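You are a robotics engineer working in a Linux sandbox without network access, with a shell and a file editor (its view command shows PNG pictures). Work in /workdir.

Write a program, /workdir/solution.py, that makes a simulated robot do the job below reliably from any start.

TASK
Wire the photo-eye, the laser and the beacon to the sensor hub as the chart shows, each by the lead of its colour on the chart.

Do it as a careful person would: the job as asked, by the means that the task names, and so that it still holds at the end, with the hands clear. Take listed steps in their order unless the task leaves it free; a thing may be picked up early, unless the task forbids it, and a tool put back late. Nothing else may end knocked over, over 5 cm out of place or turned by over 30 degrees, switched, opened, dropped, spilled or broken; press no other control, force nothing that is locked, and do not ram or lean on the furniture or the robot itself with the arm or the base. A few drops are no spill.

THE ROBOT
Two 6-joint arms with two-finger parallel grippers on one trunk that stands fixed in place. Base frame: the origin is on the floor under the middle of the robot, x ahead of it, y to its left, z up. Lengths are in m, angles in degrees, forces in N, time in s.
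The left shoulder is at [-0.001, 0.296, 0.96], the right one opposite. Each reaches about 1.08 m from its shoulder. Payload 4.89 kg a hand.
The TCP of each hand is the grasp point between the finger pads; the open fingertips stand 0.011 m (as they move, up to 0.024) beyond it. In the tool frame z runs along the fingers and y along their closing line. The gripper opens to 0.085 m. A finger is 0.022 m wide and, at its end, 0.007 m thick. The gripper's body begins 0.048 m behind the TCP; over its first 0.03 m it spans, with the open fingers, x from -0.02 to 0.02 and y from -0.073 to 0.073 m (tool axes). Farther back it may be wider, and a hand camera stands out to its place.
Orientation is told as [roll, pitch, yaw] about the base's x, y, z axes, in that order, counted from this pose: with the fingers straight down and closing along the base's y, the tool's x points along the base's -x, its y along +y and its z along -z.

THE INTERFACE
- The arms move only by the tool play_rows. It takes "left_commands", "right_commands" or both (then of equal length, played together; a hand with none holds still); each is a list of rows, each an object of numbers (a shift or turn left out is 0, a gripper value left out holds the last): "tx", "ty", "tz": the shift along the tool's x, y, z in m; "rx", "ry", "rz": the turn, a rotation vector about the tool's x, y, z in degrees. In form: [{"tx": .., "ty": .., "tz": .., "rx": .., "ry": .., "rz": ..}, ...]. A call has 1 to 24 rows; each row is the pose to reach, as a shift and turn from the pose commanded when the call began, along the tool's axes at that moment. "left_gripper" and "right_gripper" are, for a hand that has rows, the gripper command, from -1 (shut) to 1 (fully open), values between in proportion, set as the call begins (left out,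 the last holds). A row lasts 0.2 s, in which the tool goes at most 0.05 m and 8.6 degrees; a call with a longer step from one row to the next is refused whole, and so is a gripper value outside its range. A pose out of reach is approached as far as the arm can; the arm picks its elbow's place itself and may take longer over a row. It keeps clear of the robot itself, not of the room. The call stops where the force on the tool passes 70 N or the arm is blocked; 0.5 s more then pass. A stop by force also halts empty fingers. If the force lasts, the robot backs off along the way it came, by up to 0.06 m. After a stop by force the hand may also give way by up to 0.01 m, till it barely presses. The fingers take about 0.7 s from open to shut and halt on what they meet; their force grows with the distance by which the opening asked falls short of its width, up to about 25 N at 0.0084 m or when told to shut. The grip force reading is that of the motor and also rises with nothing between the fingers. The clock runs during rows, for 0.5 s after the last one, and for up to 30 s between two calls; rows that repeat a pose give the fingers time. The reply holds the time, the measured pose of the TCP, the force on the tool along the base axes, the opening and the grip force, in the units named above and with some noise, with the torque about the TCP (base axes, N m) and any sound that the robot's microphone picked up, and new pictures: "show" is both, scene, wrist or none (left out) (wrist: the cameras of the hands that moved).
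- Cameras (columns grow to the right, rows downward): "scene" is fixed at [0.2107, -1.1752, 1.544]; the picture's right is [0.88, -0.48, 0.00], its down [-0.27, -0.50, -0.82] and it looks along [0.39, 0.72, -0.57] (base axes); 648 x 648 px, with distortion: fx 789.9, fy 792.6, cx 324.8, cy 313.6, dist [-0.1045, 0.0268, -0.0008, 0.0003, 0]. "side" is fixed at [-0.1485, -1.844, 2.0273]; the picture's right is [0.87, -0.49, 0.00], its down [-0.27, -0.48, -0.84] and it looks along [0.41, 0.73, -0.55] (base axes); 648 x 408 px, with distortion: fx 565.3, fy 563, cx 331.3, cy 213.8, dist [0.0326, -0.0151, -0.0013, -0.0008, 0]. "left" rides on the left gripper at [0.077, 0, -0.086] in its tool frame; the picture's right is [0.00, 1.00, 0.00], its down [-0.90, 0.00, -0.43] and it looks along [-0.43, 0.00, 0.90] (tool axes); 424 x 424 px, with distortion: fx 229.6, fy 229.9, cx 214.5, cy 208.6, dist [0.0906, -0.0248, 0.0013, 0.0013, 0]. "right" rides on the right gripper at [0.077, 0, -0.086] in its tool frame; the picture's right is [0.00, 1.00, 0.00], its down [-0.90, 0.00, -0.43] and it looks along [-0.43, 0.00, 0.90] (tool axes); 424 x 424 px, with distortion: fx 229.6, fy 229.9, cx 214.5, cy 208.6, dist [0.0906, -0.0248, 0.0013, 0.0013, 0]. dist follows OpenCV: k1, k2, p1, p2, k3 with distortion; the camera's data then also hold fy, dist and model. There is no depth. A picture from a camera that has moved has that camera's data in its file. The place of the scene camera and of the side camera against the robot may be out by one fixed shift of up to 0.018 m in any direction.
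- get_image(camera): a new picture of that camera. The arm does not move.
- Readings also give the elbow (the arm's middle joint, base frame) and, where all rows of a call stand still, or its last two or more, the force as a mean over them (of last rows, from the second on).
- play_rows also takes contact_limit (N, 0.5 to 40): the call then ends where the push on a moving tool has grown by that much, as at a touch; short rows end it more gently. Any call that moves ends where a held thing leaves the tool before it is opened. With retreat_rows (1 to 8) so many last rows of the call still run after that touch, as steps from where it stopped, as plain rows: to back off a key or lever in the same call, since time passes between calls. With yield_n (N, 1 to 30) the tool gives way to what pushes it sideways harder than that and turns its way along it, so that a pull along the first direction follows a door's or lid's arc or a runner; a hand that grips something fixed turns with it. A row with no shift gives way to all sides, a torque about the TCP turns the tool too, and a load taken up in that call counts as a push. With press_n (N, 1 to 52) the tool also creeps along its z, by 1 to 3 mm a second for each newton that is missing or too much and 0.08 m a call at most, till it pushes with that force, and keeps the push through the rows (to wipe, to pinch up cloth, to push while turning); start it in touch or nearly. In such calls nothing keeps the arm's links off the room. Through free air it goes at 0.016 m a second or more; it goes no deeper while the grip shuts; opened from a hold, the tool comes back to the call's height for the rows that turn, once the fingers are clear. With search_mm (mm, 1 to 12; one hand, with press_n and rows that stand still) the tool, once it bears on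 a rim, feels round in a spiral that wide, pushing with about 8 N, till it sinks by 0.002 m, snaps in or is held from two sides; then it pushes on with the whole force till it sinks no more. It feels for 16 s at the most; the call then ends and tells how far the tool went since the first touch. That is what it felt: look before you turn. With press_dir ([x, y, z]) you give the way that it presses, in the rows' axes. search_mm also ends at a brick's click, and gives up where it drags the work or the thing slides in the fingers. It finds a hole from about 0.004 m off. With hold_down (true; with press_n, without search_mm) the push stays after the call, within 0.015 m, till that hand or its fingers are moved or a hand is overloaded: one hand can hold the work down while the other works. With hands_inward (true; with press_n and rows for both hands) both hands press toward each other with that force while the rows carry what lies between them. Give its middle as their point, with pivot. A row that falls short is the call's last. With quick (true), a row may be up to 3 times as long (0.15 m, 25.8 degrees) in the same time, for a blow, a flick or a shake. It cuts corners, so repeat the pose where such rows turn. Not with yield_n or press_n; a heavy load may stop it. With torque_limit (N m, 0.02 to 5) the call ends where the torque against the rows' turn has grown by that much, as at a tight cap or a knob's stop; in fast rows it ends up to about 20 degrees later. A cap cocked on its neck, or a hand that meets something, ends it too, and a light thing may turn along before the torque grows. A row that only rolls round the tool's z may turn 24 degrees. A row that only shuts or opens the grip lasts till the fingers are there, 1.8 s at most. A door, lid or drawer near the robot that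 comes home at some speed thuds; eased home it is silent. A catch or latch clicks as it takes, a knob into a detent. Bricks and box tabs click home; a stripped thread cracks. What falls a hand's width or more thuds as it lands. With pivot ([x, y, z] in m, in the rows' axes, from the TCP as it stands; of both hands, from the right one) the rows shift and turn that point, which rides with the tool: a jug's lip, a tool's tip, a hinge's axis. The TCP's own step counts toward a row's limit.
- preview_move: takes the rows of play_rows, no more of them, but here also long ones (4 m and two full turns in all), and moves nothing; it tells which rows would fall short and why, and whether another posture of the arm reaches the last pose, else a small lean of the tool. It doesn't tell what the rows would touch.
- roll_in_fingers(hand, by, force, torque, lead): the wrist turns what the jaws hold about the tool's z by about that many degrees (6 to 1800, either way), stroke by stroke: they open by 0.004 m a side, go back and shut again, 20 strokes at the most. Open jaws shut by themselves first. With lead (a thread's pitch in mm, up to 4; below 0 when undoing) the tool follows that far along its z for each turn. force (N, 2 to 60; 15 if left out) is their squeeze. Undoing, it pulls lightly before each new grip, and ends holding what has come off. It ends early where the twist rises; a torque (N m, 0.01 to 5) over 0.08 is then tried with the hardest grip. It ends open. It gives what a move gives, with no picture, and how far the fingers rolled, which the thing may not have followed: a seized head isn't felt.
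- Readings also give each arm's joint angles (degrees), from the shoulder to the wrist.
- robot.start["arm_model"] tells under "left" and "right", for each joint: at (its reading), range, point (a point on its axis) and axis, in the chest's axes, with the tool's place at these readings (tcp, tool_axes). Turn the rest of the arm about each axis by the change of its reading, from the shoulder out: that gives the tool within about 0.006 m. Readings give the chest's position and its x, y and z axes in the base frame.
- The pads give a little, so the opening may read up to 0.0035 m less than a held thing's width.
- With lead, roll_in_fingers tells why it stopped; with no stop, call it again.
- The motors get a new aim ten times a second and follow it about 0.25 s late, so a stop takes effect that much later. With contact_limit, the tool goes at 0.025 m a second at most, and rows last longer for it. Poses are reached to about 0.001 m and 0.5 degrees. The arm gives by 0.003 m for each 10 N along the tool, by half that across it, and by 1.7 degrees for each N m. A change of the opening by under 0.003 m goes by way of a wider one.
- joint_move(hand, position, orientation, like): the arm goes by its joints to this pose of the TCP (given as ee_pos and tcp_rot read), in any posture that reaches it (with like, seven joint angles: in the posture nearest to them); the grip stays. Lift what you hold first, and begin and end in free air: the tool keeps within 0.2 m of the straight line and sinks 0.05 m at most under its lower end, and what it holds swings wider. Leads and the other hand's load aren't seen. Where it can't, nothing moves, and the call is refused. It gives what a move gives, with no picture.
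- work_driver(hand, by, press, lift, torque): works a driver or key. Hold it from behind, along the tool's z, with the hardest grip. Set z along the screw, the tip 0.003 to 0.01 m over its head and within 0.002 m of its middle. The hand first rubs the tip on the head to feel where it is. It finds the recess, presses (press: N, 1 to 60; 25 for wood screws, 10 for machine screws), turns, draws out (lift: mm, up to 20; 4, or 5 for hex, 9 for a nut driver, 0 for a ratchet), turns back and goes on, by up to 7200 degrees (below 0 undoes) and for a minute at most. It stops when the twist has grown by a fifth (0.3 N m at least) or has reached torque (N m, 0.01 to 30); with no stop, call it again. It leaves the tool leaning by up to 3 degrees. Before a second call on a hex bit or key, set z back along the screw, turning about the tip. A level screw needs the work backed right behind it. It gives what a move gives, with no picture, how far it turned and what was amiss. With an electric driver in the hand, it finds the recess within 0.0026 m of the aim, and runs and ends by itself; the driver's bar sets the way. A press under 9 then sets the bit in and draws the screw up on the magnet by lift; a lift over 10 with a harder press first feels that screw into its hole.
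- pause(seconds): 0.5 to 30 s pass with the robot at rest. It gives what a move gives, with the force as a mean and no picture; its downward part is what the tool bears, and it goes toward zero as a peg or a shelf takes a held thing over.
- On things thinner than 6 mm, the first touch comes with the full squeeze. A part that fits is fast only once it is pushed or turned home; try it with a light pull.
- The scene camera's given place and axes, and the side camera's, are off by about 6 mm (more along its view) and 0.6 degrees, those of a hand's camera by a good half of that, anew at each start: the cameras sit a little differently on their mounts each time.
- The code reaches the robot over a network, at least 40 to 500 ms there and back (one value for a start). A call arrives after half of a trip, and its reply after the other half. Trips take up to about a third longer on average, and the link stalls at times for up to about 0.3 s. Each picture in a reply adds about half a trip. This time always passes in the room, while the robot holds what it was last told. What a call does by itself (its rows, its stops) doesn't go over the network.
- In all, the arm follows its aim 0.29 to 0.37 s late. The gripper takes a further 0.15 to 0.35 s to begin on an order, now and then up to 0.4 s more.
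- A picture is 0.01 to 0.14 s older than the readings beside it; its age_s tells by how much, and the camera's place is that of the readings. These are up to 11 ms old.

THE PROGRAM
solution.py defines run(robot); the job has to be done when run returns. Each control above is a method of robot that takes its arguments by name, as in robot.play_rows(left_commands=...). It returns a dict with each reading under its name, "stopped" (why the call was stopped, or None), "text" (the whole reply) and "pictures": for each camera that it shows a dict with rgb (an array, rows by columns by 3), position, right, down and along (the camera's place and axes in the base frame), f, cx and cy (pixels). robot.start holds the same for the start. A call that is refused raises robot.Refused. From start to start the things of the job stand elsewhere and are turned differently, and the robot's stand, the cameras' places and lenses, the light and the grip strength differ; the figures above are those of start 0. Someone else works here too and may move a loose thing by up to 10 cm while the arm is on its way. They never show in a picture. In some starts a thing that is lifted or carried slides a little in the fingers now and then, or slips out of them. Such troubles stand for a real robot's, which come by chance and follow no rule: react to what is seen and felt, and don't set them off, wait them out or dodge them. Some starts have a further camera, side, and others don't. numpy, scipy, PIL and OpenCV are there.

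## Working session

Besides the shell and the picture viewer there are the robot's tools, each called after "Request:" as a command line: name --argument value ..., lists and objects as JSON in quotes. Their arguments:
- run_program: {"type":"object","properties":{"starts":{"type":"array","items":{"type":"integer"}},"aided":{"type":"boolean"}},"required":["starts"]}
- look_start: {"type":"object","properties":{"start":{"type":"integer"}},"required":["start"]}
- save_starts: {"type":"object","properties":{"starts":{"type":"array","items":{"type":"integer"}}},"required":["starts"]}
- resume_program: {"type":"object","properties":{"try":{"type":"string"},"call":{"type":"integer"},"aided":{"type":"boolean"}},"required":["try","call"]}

Start 0 reads:
time: 0.0
left_ee_pos: [0.5602, 0.0221, 1.07]
left_tcp_rot: [0.0, 0.0, 0.0]
left_wrist_force: [-0.1, 0.1, 0.2]
left_wrist_torque: [0.0, -0.02, -0.01]
left_opening: 0.0852
left_gripper_force: 0.1
left_joint angles: [26.4, 18.7, 0.0, 78.7, 97.4, 90.0, 26.4]
left_elbow: [0.1772, 0.3529, 1.3638]
right_ee_pos: [0.3979, -0.4812, 1.0102]
right_tcp_rot: [0.0, 0.0, 0.0]
right_wrist_force: [-0.2, -0.3, -1.0]
right_wrist_torque: [-0.02, -0.05, 0.01]
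right_opening: 0.0853
right_gripper_force: 0.2
right_joint angles: [-33.3, -22.5, 0.0, 127.4, 104.8, 90.0, -33.3]
right_elbow: [-0.0704, -0.3248, 1.3527]
chest position: [-0.0, 0.0002, 0.96]
chest axes: [[1.0, 0.0, 0.0], [0.0, 1.0, 0.0], [0.0, 0.0, 1.0]]
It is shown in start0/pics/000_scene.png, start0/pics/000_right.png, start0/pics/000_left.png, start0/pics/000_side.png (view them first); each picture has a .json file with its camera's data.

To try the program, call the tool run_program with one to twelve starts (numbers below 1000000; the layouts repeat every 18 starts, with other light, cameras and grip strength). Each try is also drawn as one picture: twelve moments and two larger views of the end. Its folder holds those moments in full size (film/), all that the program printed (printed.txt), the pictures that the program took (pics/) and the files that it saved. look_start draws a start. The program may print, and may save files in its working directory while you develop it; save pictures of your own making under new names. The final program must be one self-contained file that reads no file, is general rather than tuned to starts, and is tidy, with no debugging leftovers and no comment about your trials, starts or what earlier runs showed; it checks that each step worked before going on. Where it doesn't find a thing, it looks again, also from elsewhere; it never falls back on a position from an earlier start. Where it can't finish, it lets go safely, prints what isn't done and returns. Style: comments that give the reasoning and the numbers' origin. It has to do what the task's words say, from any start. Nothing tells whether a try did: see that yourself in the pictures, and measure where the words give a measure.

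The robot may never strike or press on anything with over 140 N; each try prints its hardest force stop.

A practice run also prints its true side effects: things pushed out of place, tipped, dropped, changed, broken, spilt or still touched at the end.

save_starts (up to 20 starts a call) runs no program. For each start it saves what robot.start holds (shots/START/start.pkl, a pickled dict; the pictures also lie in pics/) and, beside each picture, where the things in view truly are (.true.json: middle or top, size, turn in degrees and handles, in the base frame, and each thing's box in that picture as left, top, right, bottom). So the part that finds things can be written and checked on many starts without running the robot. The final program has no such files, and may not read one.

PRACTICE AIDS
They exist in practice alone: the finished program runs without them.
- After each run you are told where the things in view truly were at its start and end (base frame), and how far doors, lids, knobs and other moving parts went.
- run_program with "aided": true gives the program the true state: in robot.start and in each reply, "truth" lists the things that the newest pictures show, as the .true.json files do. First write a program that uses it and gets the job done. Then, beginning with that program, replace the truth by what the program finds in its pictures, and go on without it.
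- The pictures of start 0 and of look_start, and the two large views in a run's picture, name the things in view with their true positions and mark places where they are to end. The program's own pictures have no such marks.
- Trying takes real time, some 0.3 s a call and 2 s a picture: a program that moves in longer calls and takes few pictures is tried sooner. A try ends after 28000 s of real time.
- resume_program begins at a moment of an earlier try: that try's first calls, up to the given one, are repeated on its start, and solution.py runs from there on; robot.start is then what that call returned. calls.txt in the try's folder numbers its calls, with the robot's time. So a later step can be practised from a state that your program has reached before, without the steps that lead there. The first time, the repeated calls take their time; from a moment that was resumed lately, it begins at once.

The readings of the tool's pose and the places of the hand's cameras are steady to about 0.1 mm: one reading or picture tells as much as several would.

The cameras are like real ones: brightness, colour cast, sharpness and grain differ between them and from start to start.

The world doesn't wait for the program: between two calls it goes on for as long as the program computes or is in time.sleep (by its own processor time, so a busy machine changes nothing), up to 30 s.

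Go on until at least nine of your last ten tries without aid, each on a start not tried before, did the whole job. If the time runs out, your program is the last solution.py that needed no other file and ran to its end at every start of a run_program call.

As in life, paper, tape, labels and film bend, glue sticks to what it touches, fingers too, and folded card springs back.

```bash
cd /workdir; ls -la . start0 start0/pics; cat start0/pics/*.json; nproc; free -g
```

```text
.:
total 16
drwxr-xr-x  4 agent agent 4096 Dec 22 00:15 .
drwxr-xr-x 22 root  root  4096 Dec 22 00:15 ..
drwxr-xr-x  2 agent agent 4096 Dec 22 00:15 pics
drwxr-xr-x  3 agent agent 4096 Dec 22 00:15 start0

start0:
total 12
drwxr-xr-x 3 agent agent 4096 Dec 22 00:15 .
drwxr-xr-x 4 agent agent 4096 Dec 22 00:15 ..
drwxr-xr-x 2 agent agent 4096 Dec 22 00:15 pics

start0/pics:
total 1416
drwxr-xr-x 2 agent agent   4096 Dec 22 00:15 .
drwxr-xr-x 3 agent agent   4096 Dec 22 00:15 ..
-rw-r--r-- 1 agent agent    272 Jan  1  1970 000_left.json
-rw-r--r-- 1 agent agent 233216 Jan  1  1970 000_left.png
-rw-r--r-- 1 agent agent    273 Jan  1  1970 000_right.json
-rw-r--r-- 1 agent agent 240120 Jan  1  1970 000_right.png
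-rw-r--r-- 1 agent agent    275 Jan  1  1970 000_scene.json
-rw-r--r-- 1 agent agent 571499 Jan  1  1970 000_scene.png
-rw-r--r-- 1 agent agent    279 Jan  1  1970 000_side.json
-rw-r--r-- 1 agent agent 374429 Jan  1  1970 000_side.png
{"position": [0.4829, 0.0231, 1.156], "right": [0.0004, 1.0, 0.0004], "down": [0.9024, -0.0006, 0.4307], "along": [0.4307, 0.0002, -0.9024], "f": 229.6, "cx": 214.5, "cy": 208.6, "fy": 229.9, "dist": [0.0906, -0.0248, 0.0013, 0.0013, 0], "model": "radial", "age_s": 0.031}{"position": [0.321, -0.4813, 1.0966], "right": [0.0005, 1.0, 0.0004], "down": [0.9025, -0.0006, 0.4307], "along": [0.4307, 0.0001, -0.9025], "f": 229.6, "cx": 214.5, "cy": 208.6, "fy": 229.9, "dist": [0.0906, -0.0248, 0.0013, 0.0013, 0], "model": "radial", "age_s": 0.034}{"position": [0.2107, -1.1752, 1.544], "right": [0.879, -0.4768, 0.0], "down": [-0.2724, -0.5022, -0.8207], "along": [0.3913, 0.7214, -0.5714], "f": 789.9, "cx": 324.8, "cy": 313.6, "fy": 792.6, "dist": [-0.1045, 0.0268, -0.0008, 0.0003, 0], "model": "radial", "age_s": 0.03}{"position": [-0.1485, -1.844, 2.0273], "right": [0.8691, -0.4947, 0.0], "down": [-0.2706, -0.4755, -0.8371], "along": [0.4141, 0.7275, -0.5471], "f": 565.3, "cx": 331.3, "cy": 213.8, "fy": 563.0, "dist": [0.0326, -0.0151, -0.0013, -0.0008, 0], "model": "radial", "age_s": 0.045}2
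               total        used        free      shared  buff/cache   available
Mem:               3           0           3           0           0           3
Swap:              0           0           0
```

View /workdir/start0/pics/000_scene.png

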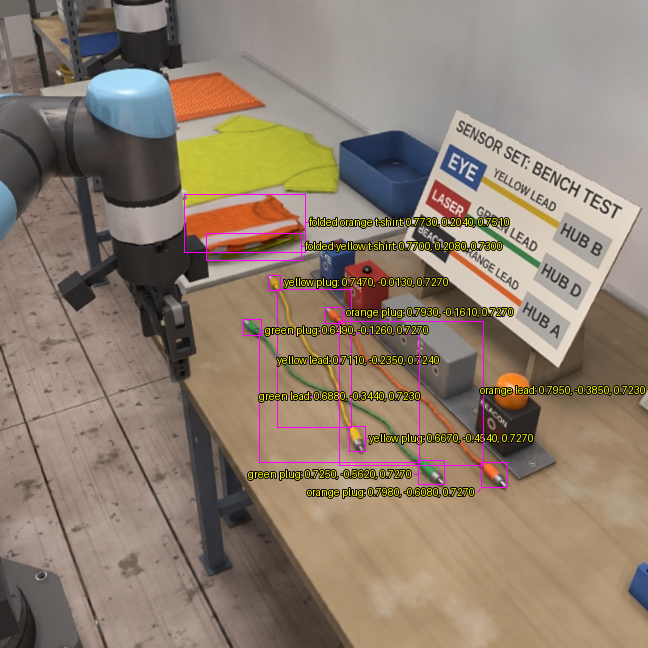

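View /workdir/start0/pics/000_right.png

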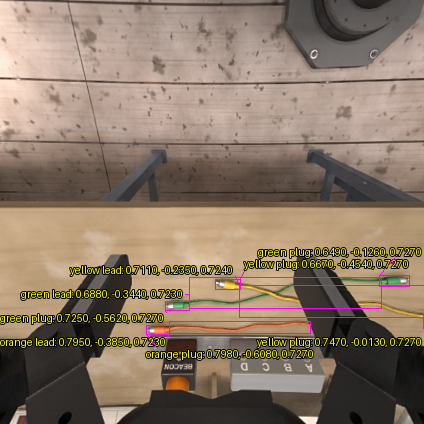

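View /workdir/start0/pics/000_left.png

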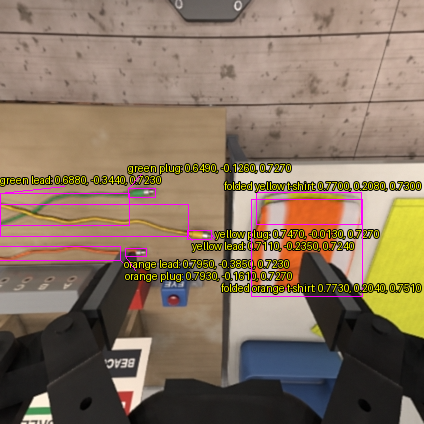

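View /workdir/start0/pics/000_side.png

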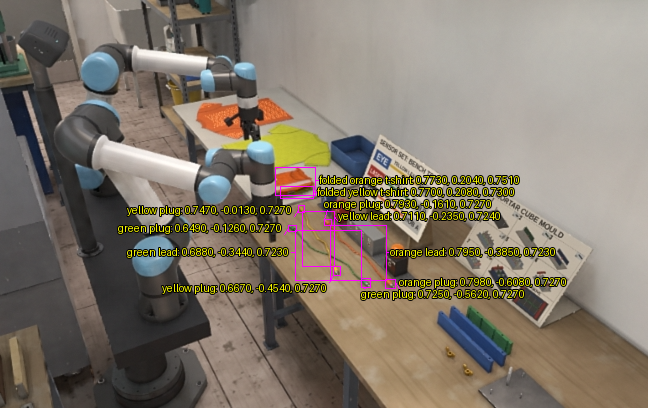

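Request:
save_starts --starts '[0,1,2,3,4,5,6,7,8,9,10,11,12,13,14,15,16,17]'

```text
shots/0: start.pkl, pics/000_scene.true.json, pics/000_right.true.json, pics/000_left.true.json, pics/000_side.true.json
shots/1: start.pkl, pics/000_scene.true.json, pics/000_right.true.json, pics/000_left.true.json, pics/000_side.true.json
shots/2: start.pkl, pics/000_scene.true.json, pics/000_right.true.json, pics/000_left.true.json, pics/000_side.true.json
shots/3: start.pkl, pics/000_scene.true.json, pics/000_right.true.json, pics/000_left.true.json, pics/000_side.true.json
shots/4: start.pkl, pics/000_scene.true.json, pics/000_right.true.json, pics/000_left.true.json, pics/000_side.true.json
shots/5: start.pkl, pics/000_scene.true.json, pics/000_right.true.json, pics/000_left.true.json, pics/000_side.true.json
shots/6: start.pkl, pics/000_scene.true.json, pics/000_right.true.json, pics/000_left.true.json, pics/000_side.true.json
shots/7: start.pkl, pics/000_scene.true.json, pics/000_right.true.json, pics/000_left.true.json, pics/000_side.true.json
shots/8: start.pkl, pics/000_scene.true.json, pics/000_right.true.json, pics/000_left.true.json, pics/000_side.true.json
shots/9: start.pkl, pics/000_scene.true.json, pics/000_right.true.json, pics/000_left.true.json, pics/000_side.true.json
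shots/10: start.pkl, pics/000_scene.true.json, pics/000_right.true.json, pics/000_left.true.json, pics/000_side.true.json
shots/11: start.pkl, pics/000_scene.true.json, pics/000_right.true.json, pics/000_left.true.json, pics/000_side.true.json
shots/12: start.pkl, pics/000_scene.true.json, pics/000_right.true.json, pics/000_left.true.json, pics/000_side.true.json
shots/13: start.pkl, pics/000_scene.true.json, pics/000_right.true.json, pics/000_left.true.json, pics/000_side.true.json
shots/14: start.pkl, pics/000_scene.true.json, pics/000_right.true.json, pics/000_left.true.json, pics/000_side.true.json
shots/15: start.pkl, pics/000_scene.true.json, pics/000_right.true.json, pics/000_left.true.json, pics/000_side.true.json
shots/16: start.pkl, pics/000_scene.true.json, pics/000_right.true.json, pics/000_left.true.json, pics/000_side.true.json
shots/17: start.pkl, pics/000_scene.true.json, pics/000_right.true.json, pics/000_left.true.json, pics/000_side.true.json
```

```bash
cd /workdir; ls -R shots/0; cat shots/0/pics/000_scene.true.json; echo; python3 -c "
import pickle,numpy as np,cv2,scipy,PIL,sys
print(sys.version,np.__version__,cv2.__version__,scipy.__version__,PIL.__version__)
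s=pickle.load(open('shots/0/start.pkl','rb'))
for k,v in s.items():
    if k=='pictures':
        for c,p in v.items(): print(c,{a:(b if a!='rgb' else b.shape) for a,b in p.items()})
    else: print(k,':',v)
"; pip list 2>/dev/null; fc-list | head -30
```

```text
shots/0:
pics
start.pkl

shots/0/pics:
000_left.json
000_left.png
000_left.true.json
000_right.json
000_right.png
000_right.true.json
000_scene.json
000_scene.png
000_scene.true.json
000_side.json
000_side.png
000_side.true.json
{"time_s": 0.0, "things": [{"name": "yellow lead", "centre": [0.711, -0.235, 0.724], "corners": [[0.672, -0.431, 0.727], [0.743, -0.037, 0.727], [0.743, -0.037, 0.727], [0.672, -0.431, 0.727]], "top_z": 0.728, "box": [277, 289, 351, 427]}, {"name": "yellow plug", "centre": [0.747, -0.013, 0.727], "size": [0.015, 0.015, 0.052], "yaw": -9.0, "tilt": 90, "foot_top_z": [0.719, 0.736], "box": [268, 275, 280, 290]}, {"name": "yellow plug", "centre": [0.667, -0.454, 0.727], "size": [0.015, 0.015, 0.052], "yaw": 167.0, "tilt": 90, "foot_top_z": [0.719, 0.736], "box": [349, 426, 365, 451]}, {"name": "green lead", "centre": [0.688, -0.344, 0.723], "corners": [[0.723, -0.538, 0.727], [0.723, -0.538, 0.727], [0.652, -0.15, 0.727], [0.652, -0.15, 0.727]], "top_z": 0.727, "box": [259, 333, 419, 462]}, {"name": "green plug", "centre": [0.649, -0.126, 0.727], "size": [0.015, 0.015, 0.052], "yaw": 7.0, "tilt": 90, "foot_top_z": [0.72, 0.735], "box": [243, 319, 261, 335]}, {"name": "green plug", "centre": [0.725, -0.562, 0.727], "size": [0.015, 0.015, 0.052], "yaw": -176.0, "tilt": 90, "foot_top_z": [0.72, 0.735], "box": [418, 460, 444, 484]}, {"name": "orange lead", "centre": [0.795, -0.385, 0.723], "corners": [[0.798, -0.585, 0.727], [0.798, -0.585, 0.727], [0.793, -0.185, 0.727], [0.793, -0.185, 0.727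]], "top_z": 0.727, "box": [339, 321, 483, 465]}, {"name": "orange plug", "centre": [0.793, -0.161, 0.727], "size": [0.015, 0.015, 0.052], "yaw": 1.0, "tilt": 90, "foot_top_z": [0.72, 0.735], "box": [325, 307, 342, 323]}, {"name": "orange plug", "centre": [0.798, -0.608, 0.727], "size": [0.015, 0.015, 0.052], "yaw": -179.0, "tilt": 90, "foot_top_z": [0.72, 0.735], "box": [481, 462, 507, 487]}, {"name": "folded orange t-shirt", "centre": [0.773, 0.204, 0.751], "size": [0.215, 0.244, 0.021], "yaw": -89.0, "tilt": 0, "foot_top_z": [0.741, 0.761], "box": [184, 194, 305, 252]}, {"name": "folded yellow t-shirt", "centre": [0.77, 0.208, 0.73], "size": [0.215, 0.244, 0.021], "yaw": -91.0, "tilt": 0, "foot_top_z": [0.718, 0.742], "box": [206, 233, 301, 260]}]}
3.13.15 (main, Aug  5 2026, 12:25:43) [GCC 15.3.0] 2.3.5 4.12.0 1.16.1 12.3.0
stopped : None
text : time: 0.0
left_ee_pos: [0.5602, 0.0221, 1.07]
left_tcp_rot: [0.0, 0.0, 0.0]
left_wrist_force: [-0.1, 0.1, 0.2]
left_wrist_torque: [0.0, -0.02, -0.01]
left_opening: 0.0852
left_gripper_force: 0.1
left_joint angles: [26.4, 18.7, 0.0, 78.7, 97.4, 90.0, 26.4]
left_elbow: [0.1772, 0.3529, 1.3638]
right_ee_pos: [0.3979, -0.4812, 1.0102]
right_tcp_rot: [0.0, 0.0, 0.0]
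right_wrist_force: [-0.2, -0.3, -1.0]
right_wrist_torque: [-0.02, -0.05, 0.01]
right_opening: 0.0853
right_gripper_force: 0.2
right_joint angles: [-33.3, -22.5, 0.0, 127.4, 104.8, 90.0, -33.3]
right_elbow: [-0.0704, -0.3248, 1.3527]
chest position: [-0.0, 0.0002, 0.96]
chest axes: [[1.0, 0.0, 0.0], [0.0, 1.0, 0.0], [0.0, 0.0, 1.0]]
time : 0.0
left_ee_pos : [0.5602, 0.0221, 1.07]
left_tcp_rot : [0.0, 0.0, 0.0]
left_wrist_force : [-0.1, 0.1, 0.2]
left_wrist_torque : [0.0, -0.02, -0.01]
left_opening : 0.0852
left_gripper_force : 0.1
left_joint angles : [26.4, 18.7, 0.0, 78.7, 97.4, 90.0, 26.4]
left_elbow : [0.1772, 0.3529, 1.3638]
right_ee_pos : [0.3979, -0.4812, 1.0102]
right_tcp_rot : [0.0, 0.0, 0.0]
right_wrist_force : [-0.2, -0.3, -1.0]
right_wrist_torque : [-0.02, -0.05, 0.01]
right_opening : 0.0853
right_gripper_force : 0.2
right_joint angles : [-33.3, -22.5, 0.0, 127.4, 104.8, 90.0, -33.3]
right_elbow : [-0.0704, -0.3248, 1.3527]
chest position : [-0.0, 0.0002, 0.96]
chest axes : [[1.0, 0.0, 0.0], [0.0, 1.0, 0.0], [0.0, 0.0, 1.0]]
scene {'position': array([ 0.2107, -1.1752,  1.544 ]), 'right': array([ 0.879 , -0.4768,  0.    ]), 'down': array([-0.2724, -0.5022, -0.8207]), 'along': array([ 0.3913,  0.7214, -0.5714]), 'f': 789.9, 'cx': 324.8, 'cy': 313.6, 'fy': 792.6, 'dist': array([-0.1045,  0.0268, -0.0008,  0.0003,  0.    ]), 'model': 'radial', 'age_s': 0.03, 'rgb': (648, 648, 3)}
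right {'position': array([ 0.321 , -0.4813,  1.0966]), 'right': array([5.e-04, 1.e+00, 4.e-04]), 'down': array([ 9.025e-01, -6.000e-04,  4.307e-01]), 'along': array([ 4.307e-01,  1.000e-04, -9.025e-01]), 'f': 229.6, 'cx': 214.5, 'cy': 208.6, 'fy': 229.9, 'dist': array([ 0.0906, -0.0248,  0.0013,  0.0013,  0.    ]), 'model': 'radial', 'age_s': 0.034, 'rgb': (424, 424, 3)}
left {'position': array([0.4829, 0.0231, 1.156 ]), 'right': array([4.e-04, 1.e+00, 4.e-04]), 'down': array([ 9.024e-01, -6.000e-04,  4.307e-01]), 'along': array([ 4.307e-01,  2.000e-04, -9.024e-01]), 'f': 229.6, 'cx': 214.5, 'cy': 208.6, 'fy': 229.9, 'dist': array([ 0.0906, -0.0248,  0.0013,  0.0013,  0.    ]), 'model': 'radial', 'age_s': 0.031, 'rgb': (424, 424, 3)}
side {'position': array([-0.1485, -1.844 ,  2.0273]), 'right': array([ 0.8691, -0.4947,  0.    ]), 'down': array([-0.2706, -0.4755, -0.8371]), 'along': array([ 0.4141,  0.7275, -0.5471]), 'f': 565.3, 'cx': 331.3, 'cy': 213.8, 'fy': 563.0, 'dist': array([ 0.0326, -0.0151, -0.0013, -0.0008,  0.    ]), 'model': 'radial', 'age_s': 0.045, 'rgb': (408, 648, 3)}
arm_model : {'left': {'at': [26.41, 18.69, 0.0, 78.71, 97.4, 89.99, 26.41], 'range': [[-170.0, 170.0], [-95.0, 112.0], [0.0, 0.0], [2.0, 164.0], [-66.0, 273.0], [-170.0, 170.0], [-175.0, 175.0]], 'point': [[0.06, 0.42, 0.0], [-0.0014, 0.2964, 0.0], [-0.0014, 0.2964, 0.0], [0.1789, 0.3531, 0.4026], [0.527, 0.1802, 0.3521], [0.4705, 0.0665, 0.3521], [0.5601, 0.022, 0.2521]], 'axis': [[0.0, 0.0, -1.0], [0.4448, 0.8956, 0.0], [0.0, 0.0, 0.0], [0.4448, 0.8956, 0.0], [-0.4448, -0.8956, 0.0], [0.8956, -0.4448, -0.0001], [0.0001, 0.0, 1.0]], 'slides': [False, False, False, False, False, False, False], 'tcp': [0.5601, 0.022, 0.11], 'tool_axes': [[-1.0, 0.0, 0.0001], [0.0, 1.0, 0.0], [-0.0001, 0.0, -1.0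]]}, 'right': {'at': [-33.26, -22.51, 0.0, 127.35, 104.84, 90.0, -33.26], 'range': [[-170.0, 170.0], [-95.0, 112.0], [0.0, 0.0], [2.0, 164.0], [-66.0, 273.0], [-170.0, 170.0], [-175.0, 175.0]], 'point': [[0.06, -0.42, 0.0], [0.1357, -0.3046, 0.0], [0.1357, -0.3046, 0.0], [-0.0722, -0.3249, 0.3926], [0.2446, -0.5327, 0.2922], [0.3143, -0.4265, 0.2922], [0.3979, -0.4814, 0.1922]], 'axis': [[0.0, 0.0, 1.0], [0.5485, 0.8362, 0.0], [0.0, 0.0, 0.0], [0.5485, 0.8362, 0.0], [-0.5485, -0.8362, 0.0], [-0.8362, 0.5485, 0.0], [0.0, 0.0, -1.0]], 'slides': [False, False, False, False, False, False, False], 'tcp': [0.3979, -0.4814, 0.0502], 'tool_axes': [[-1.0, 0.0, 0.0], [0.0, 1.0, 0.0], [0.0, 0.0, -1.0]]}}bash: fc-list: command not found
```

View /workdir/view/m0.png

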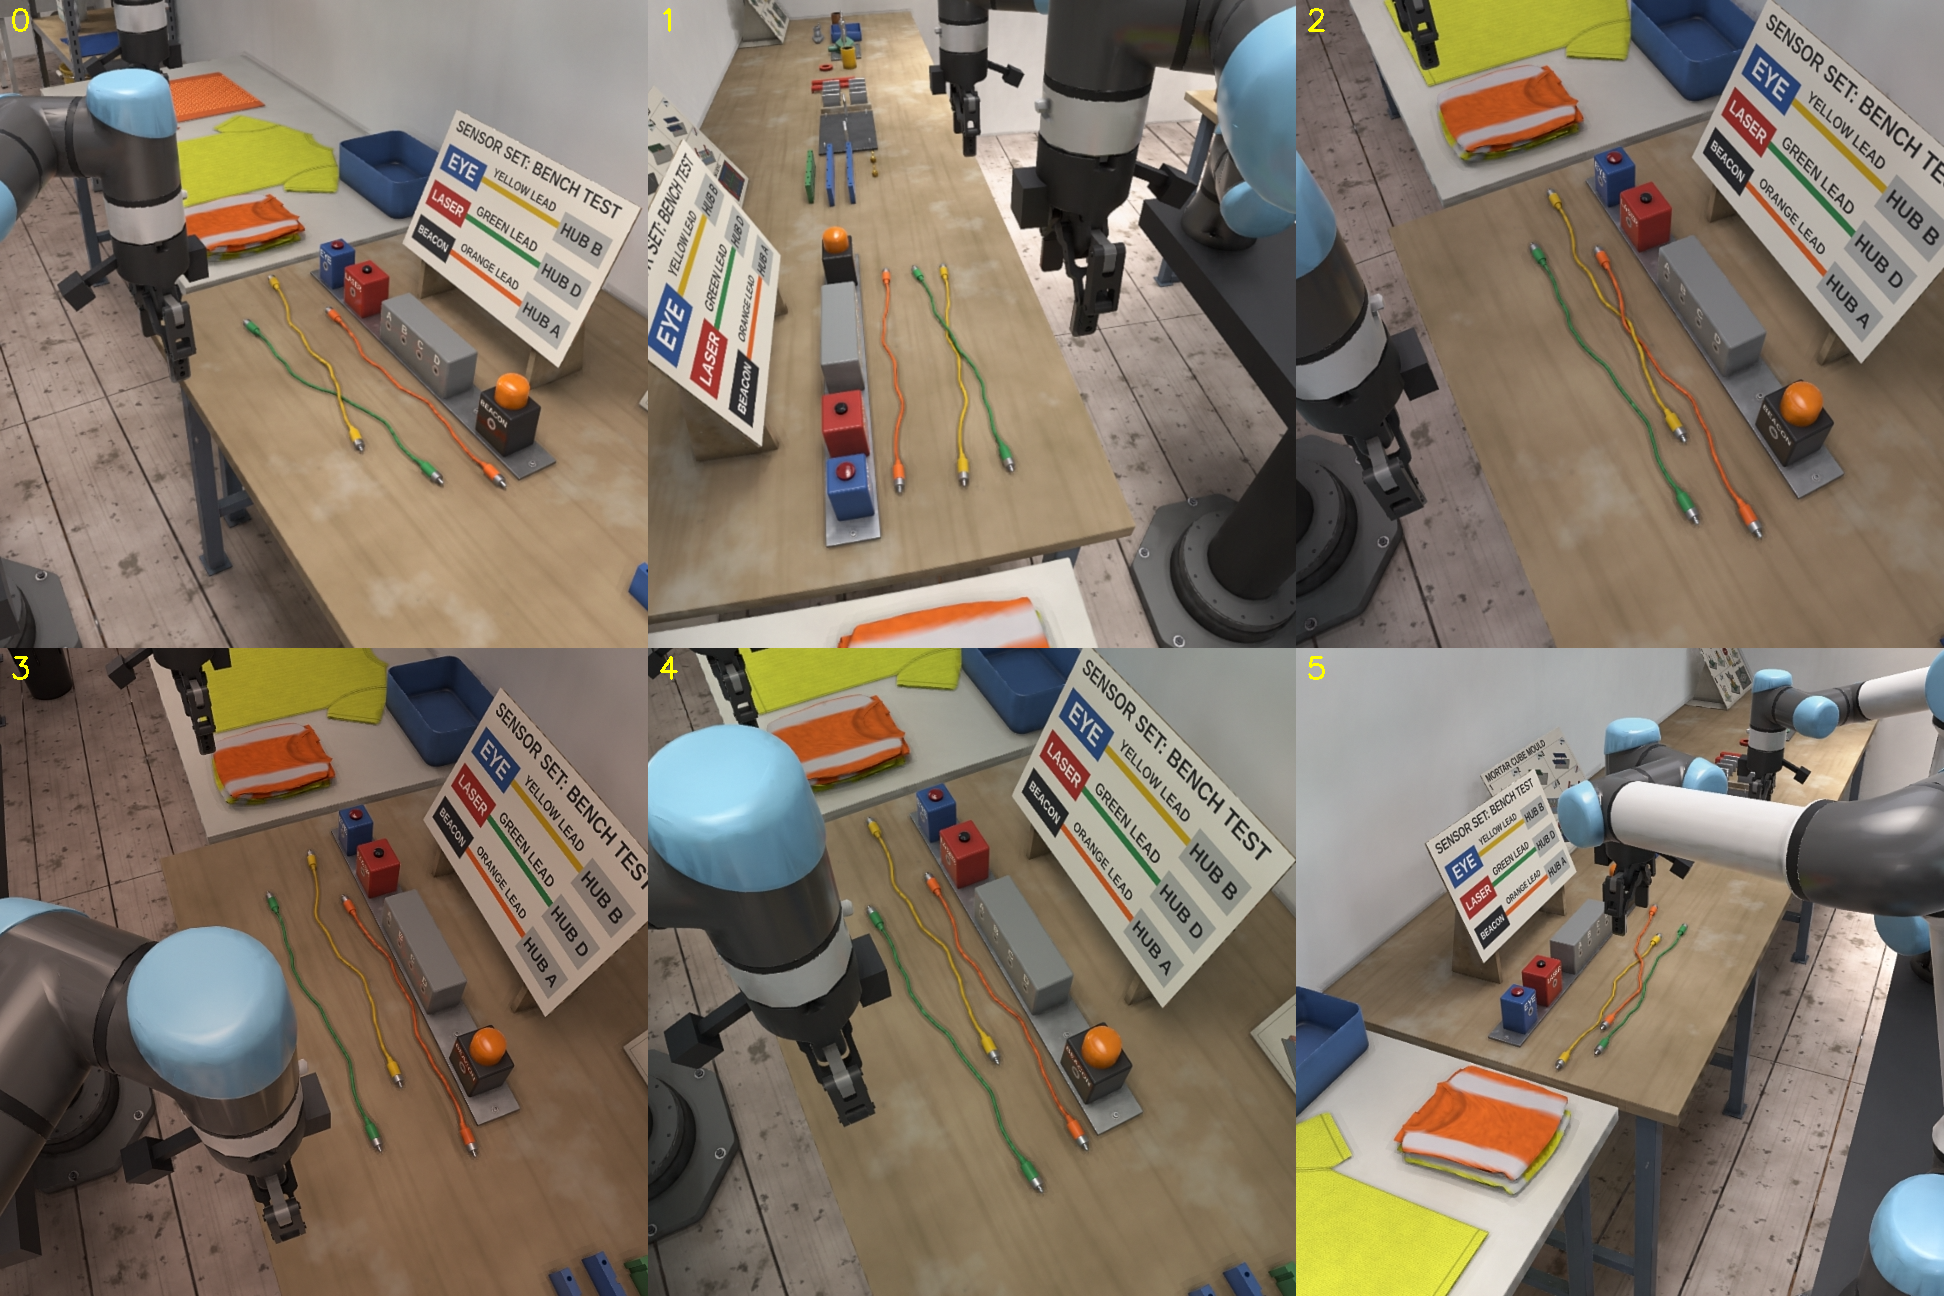

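View /workdir/view/m1.png

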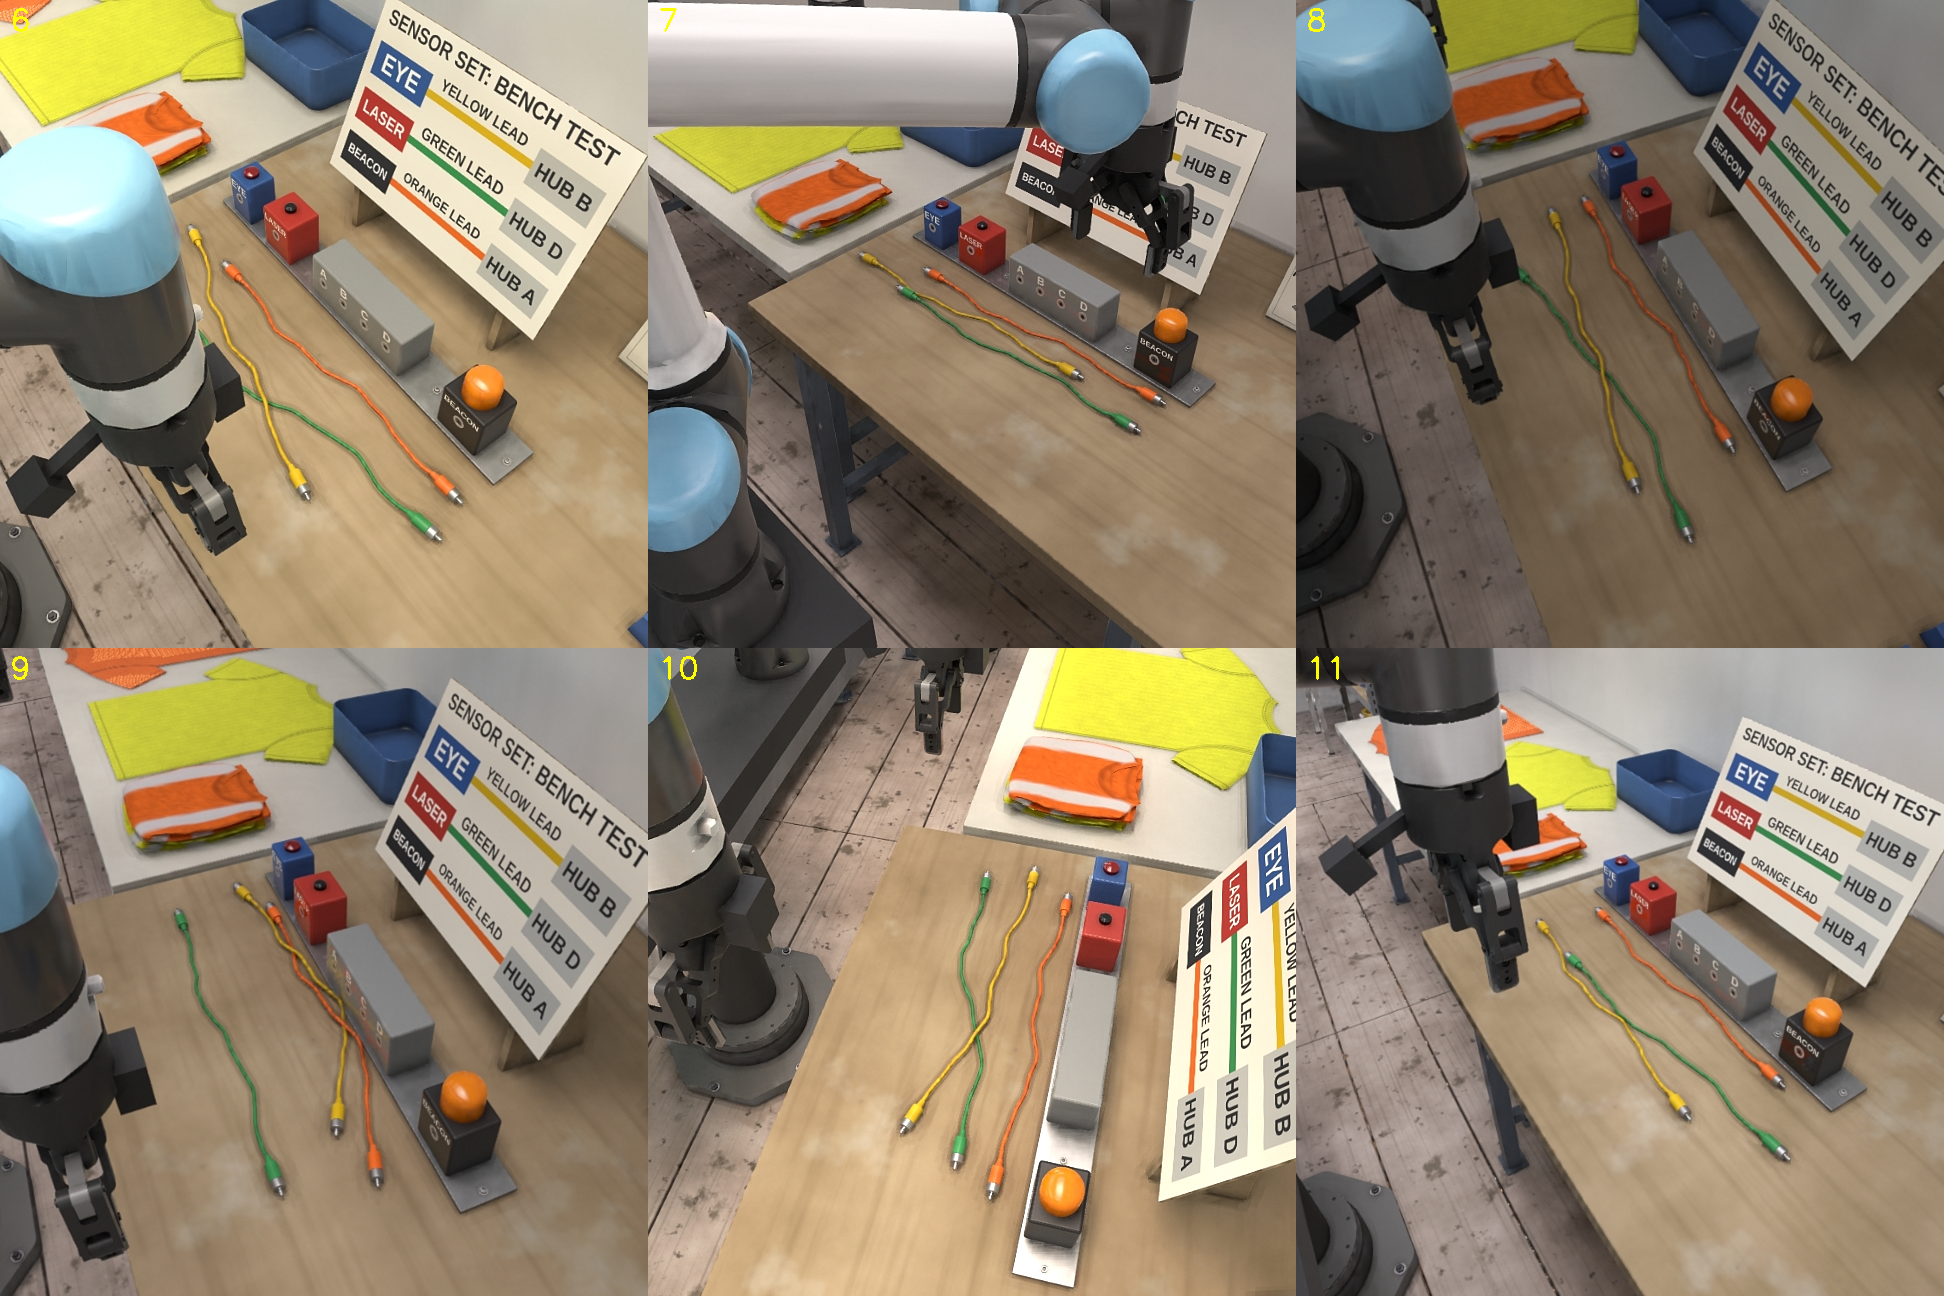

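View /workdir/view/m2.png

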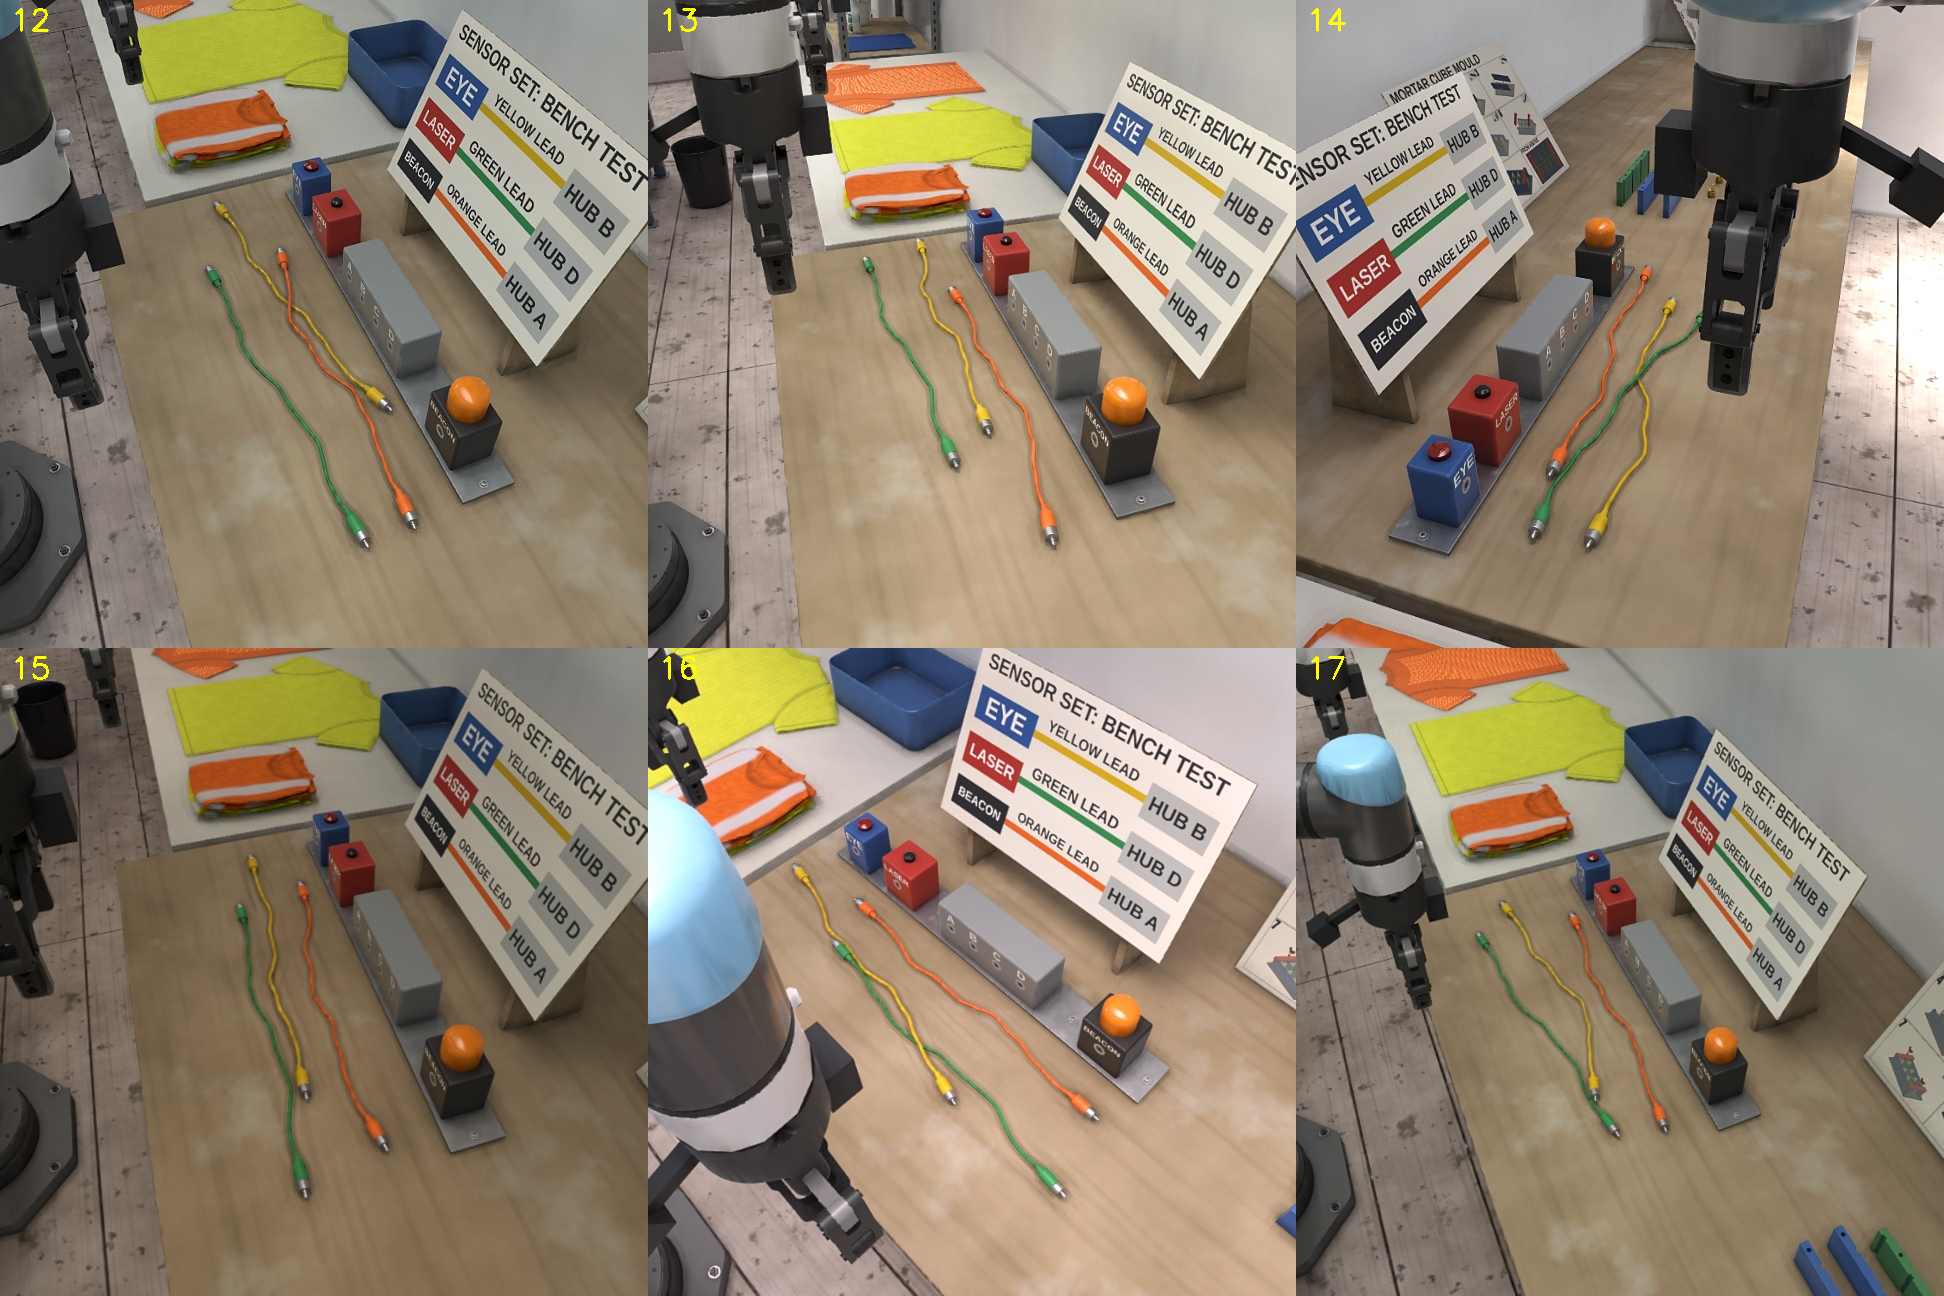

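```bash
cd /workdir; cat > dev/tr.py <<'E'
import json,glob
for i in range(18):
    T={}
    for f in glob.glob(f'/workdir/shots/{i}/pics/*.true.json'):
        for t in json.load(open(f))['things']:
            T[(t['name'],tuple(t['centre']))]=t
    print(i,' | '.join(f"{k[0][:1]} {k[1][0]:.3f} {k[1][1]:.3f} {k[1][2]:.3f} {t.get('yaw'):.0f}" for k,t in sorted(T.items()) if 'plug' in k[0]))
    names=set(k[0] for k in T)
    print('    ',[n for n in names if 'plug' not in n and 'lead' not in n], [k[1] for k in T if 'folded orange' in k[0]])
E
python3 dev/tr.py; python3 - <<'E'
import cv2,pickle,numpy as np
def L(i): return pickle.load(open(f'/workdir/shots/{i}/start.pkl','rb'))
a=L(14)['pictures']['scene']['rgb'][200:580,70:450]
b=L(16)['pictures']['scene']['rgb'][150:530,150:530]
m=np.hstack([cv2.resize(x,None,fx=2.5,fy=2.5,interpolation=cv2.INTER_CUBIC) for x in (a,b)])
cv2.imwrite('/workdir/view/a.png',m[...,::-1])
E
```

```text
0 g 0.649 -0.126 0.727 7 | g 0.725 -0.562 0.727 -176 | o 0.793 -0.161 0.727 1 | o 0.798 -0.608 0.727 -179 | y 0.667 -0.454 0.727 167 | y 0.747 -0.013 0.727 -9
     ['folded yellow t-shirt', 'folded orange t-shirt'] [(0.773, 0.204, 0.751)]
1 g 0.589 -0.044 0.727 5 | g 0.662 -0.486 0.727 -165 | o 0.724 -0.490 0.727 178 | o 0.744 -0.043 0.727 -2 | y 0.610 -0.481 0.727 178 | y 0.654 -0.035 0.727 -7
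     ['folded orange t-shirt'] [(0.723, 0.254, 0.751)]
2 g 0.642 -0.079 0.727 1 | g 0.650 -0.527 0.727 -179 | o 0.709 -0.575 0.727 179 | o 0.727 -0.130 0.728 -5 | y 0.689 -0.427 0.727 -180 | y 0.711 0.019 0.727 -2
     ['folded yellow t-shirt', 'folded orange t-shirt'] [(0.723, 0.254, 0.751)]
3 g 0.617 -0.095 0.727 2 | g 0.631 -0.542 0.727 -178 | o 0.742 -0.148 0.727 -176 | o 0.754 -0.595 0.727 -4 | y 0.696 -0.465 0.727 179 | y 0.716 -0.024 0.727 -11
     [] []
4 g 0.644 -0.141 0.727 4 | g 0.675 -0.588 0.727 -176 | o 0.750 -0.119 0.727 0 | o 0.753 -0.567 0.727 -180 | y 0.706 -0.413 0.727 180 | y 0.709 0.035 0.727 0
     ['folded yellow t-shirt', 'folded orange t-shirt'] [(0.723, 0.254, 0.751)]
5 g 0.634 -0.464 0.727 -180 | g 0.634 -0.017 0.727 -2 | o 0.654 -0.087 0.727 -5 | o 0.727 -0.520 0.727 -173 | y 0.674 -0.400 0.727 176 | y 0.683 0.046 0.727 1
     ['folded yellow t-shirt', 'folded orange t-shirt'] [(0.723, 0.254, 0.751)]
6 g 0.606 -0.132 0.727 3 | g 0.675 -0.570 0.727 -171 | o 0.705 -0.104 0.727 3 | o 0.727 -0.551 0.727 -177 | y 0.591 -0.440 0.727 171 | y 0.699 -0.005 0.727 -13
     [] []
7 g 0.603 -0.088 0.727 4 | g 0.630 -0.535 0.727 -176 | o 0.671 -0.082 0.727 4 | o 0.700 -0.529 0.727 -176 | y 0.618 0.036 0.727 5 | y 0.655 -0.409 0.727 -175
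     ['folded orange t-shirt'] [(0.673, 0.254, 0.751)]
8 g 0.593 -0.120 0.727 20 | g 0.641 -0.561 0.727 175 | o 0.742 -0.483 0.727 180 | o 0.743 -0.036 0.727 0 | y 0.610 -0.479 0.727 176 | y 0.683 -0.037 0.727 -6
     ['folded yellow t-shirt', 'folded orange t-shirt'] [(0.723, 0.254, 0.751)]
9 g 0.613 -0.517 0.727 178 | g 0.626 -0.070 0.727 -2 | o 0.717 -0.547 0.727 162 | o 0.756 -0.108 0.727 0 | y 0.704 -0.473 0.727 153 | y 0.729 -0.043 0.727 14
     [] []
10 g 0.616 -0.020 0.727 4 | g 0.684 -0.456 0.727 -178 | o 0.735 -0.481 0.727 178 | o 0.749 -0.034 0.727 -2 | y 0.615 -0.429 0.727 163 | y 0.688 0.011 0.727 -2
     ['folded yellow t-shirt', 'folded orange t-shirt'] [(0.723, 0.254, 0.751)]
11 g 0.637 -0.135 0.727 5 | g 0.676 -0.581 0.727 -175 | o 0.745 -0.047 0.727 1 | o 0.749 -0.495 0.727 -179 | y 0.613 -0.470 0.727 177 | y 0.636 -0.023 0.727 -3
     ['folded yellow t-shirt', 'folded orange t-shirt'] [(0.723, 0.254, 0.751)]
12 g 0.607 -0.119 0.727 6 | g 0.651 -0.564 0.727 -174 | o 0.712 -0.564 0.727 178 | o 0.716 -0.121 0.728 -11 | y 0.660 0.027 0.727 11 | y 0.745 -0.413 0.727 -160
     ['folded yellow t-shirt', 'folded orange t-shirt'] [(0.723, 0.254, 0.751)]
13 g 0.608 0.005 0.727 3 | g 0.633 -0.442 0.727 -177 | o 0.703 -0.570 0.727 170 | o 0.724 -0.125 0.727 6 | y 0.685 -0.402 0.727 178 | y 0.706 0.043 0.727 -5
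     ['folded orange t-shirt'] [(0.723, 0.254, 0.751)]
14 g 0.683 -0.518 0.727 167 | g 0.757 -0.078 0.727 6 | o 0.773 -0.165 0.727 2 | o 0.800 -0.611 0.727 -176 | y 0.698 -0.085 0.727 -2 | y 0.738 -0.526 0.727 179
     ['folded yellow t-shirt', 'folded orange t-shirt'] [(0.773, 0.204, 0.751)]
15 g 0.655 -0.610 0.727 177 | g 0.680 -0.163 0.727 -3 | o 0.753 -0.584 0.727 -171 | o 0.785 -0.139 0.727 -5 | y 0.690 -0.491 0.727 -4 | y 0.723 -0.045 0.727 175
     [] []
16 g 0.622 -0.570 0.727 175 | g 0.658 -0.126 0.727 -6 | o 0.723 -0.535 0.727 179 | o 0.733 -0.088 0.727 -1 | y 0.616 -0.395 0.728 165 | y 0.705 0.043 0.727 -10
     [] []
17 g 0.622 -0.119 0.727 8 | g 0.686 -0.561 0.727 -170 | o 0.758 -0.580 0.727 174 | o 0.791 -0.134 0.727 -4 | y 0.686 -0.053 0.727 10 | y 0.689 -0.493 0.727 164
     [] []
```

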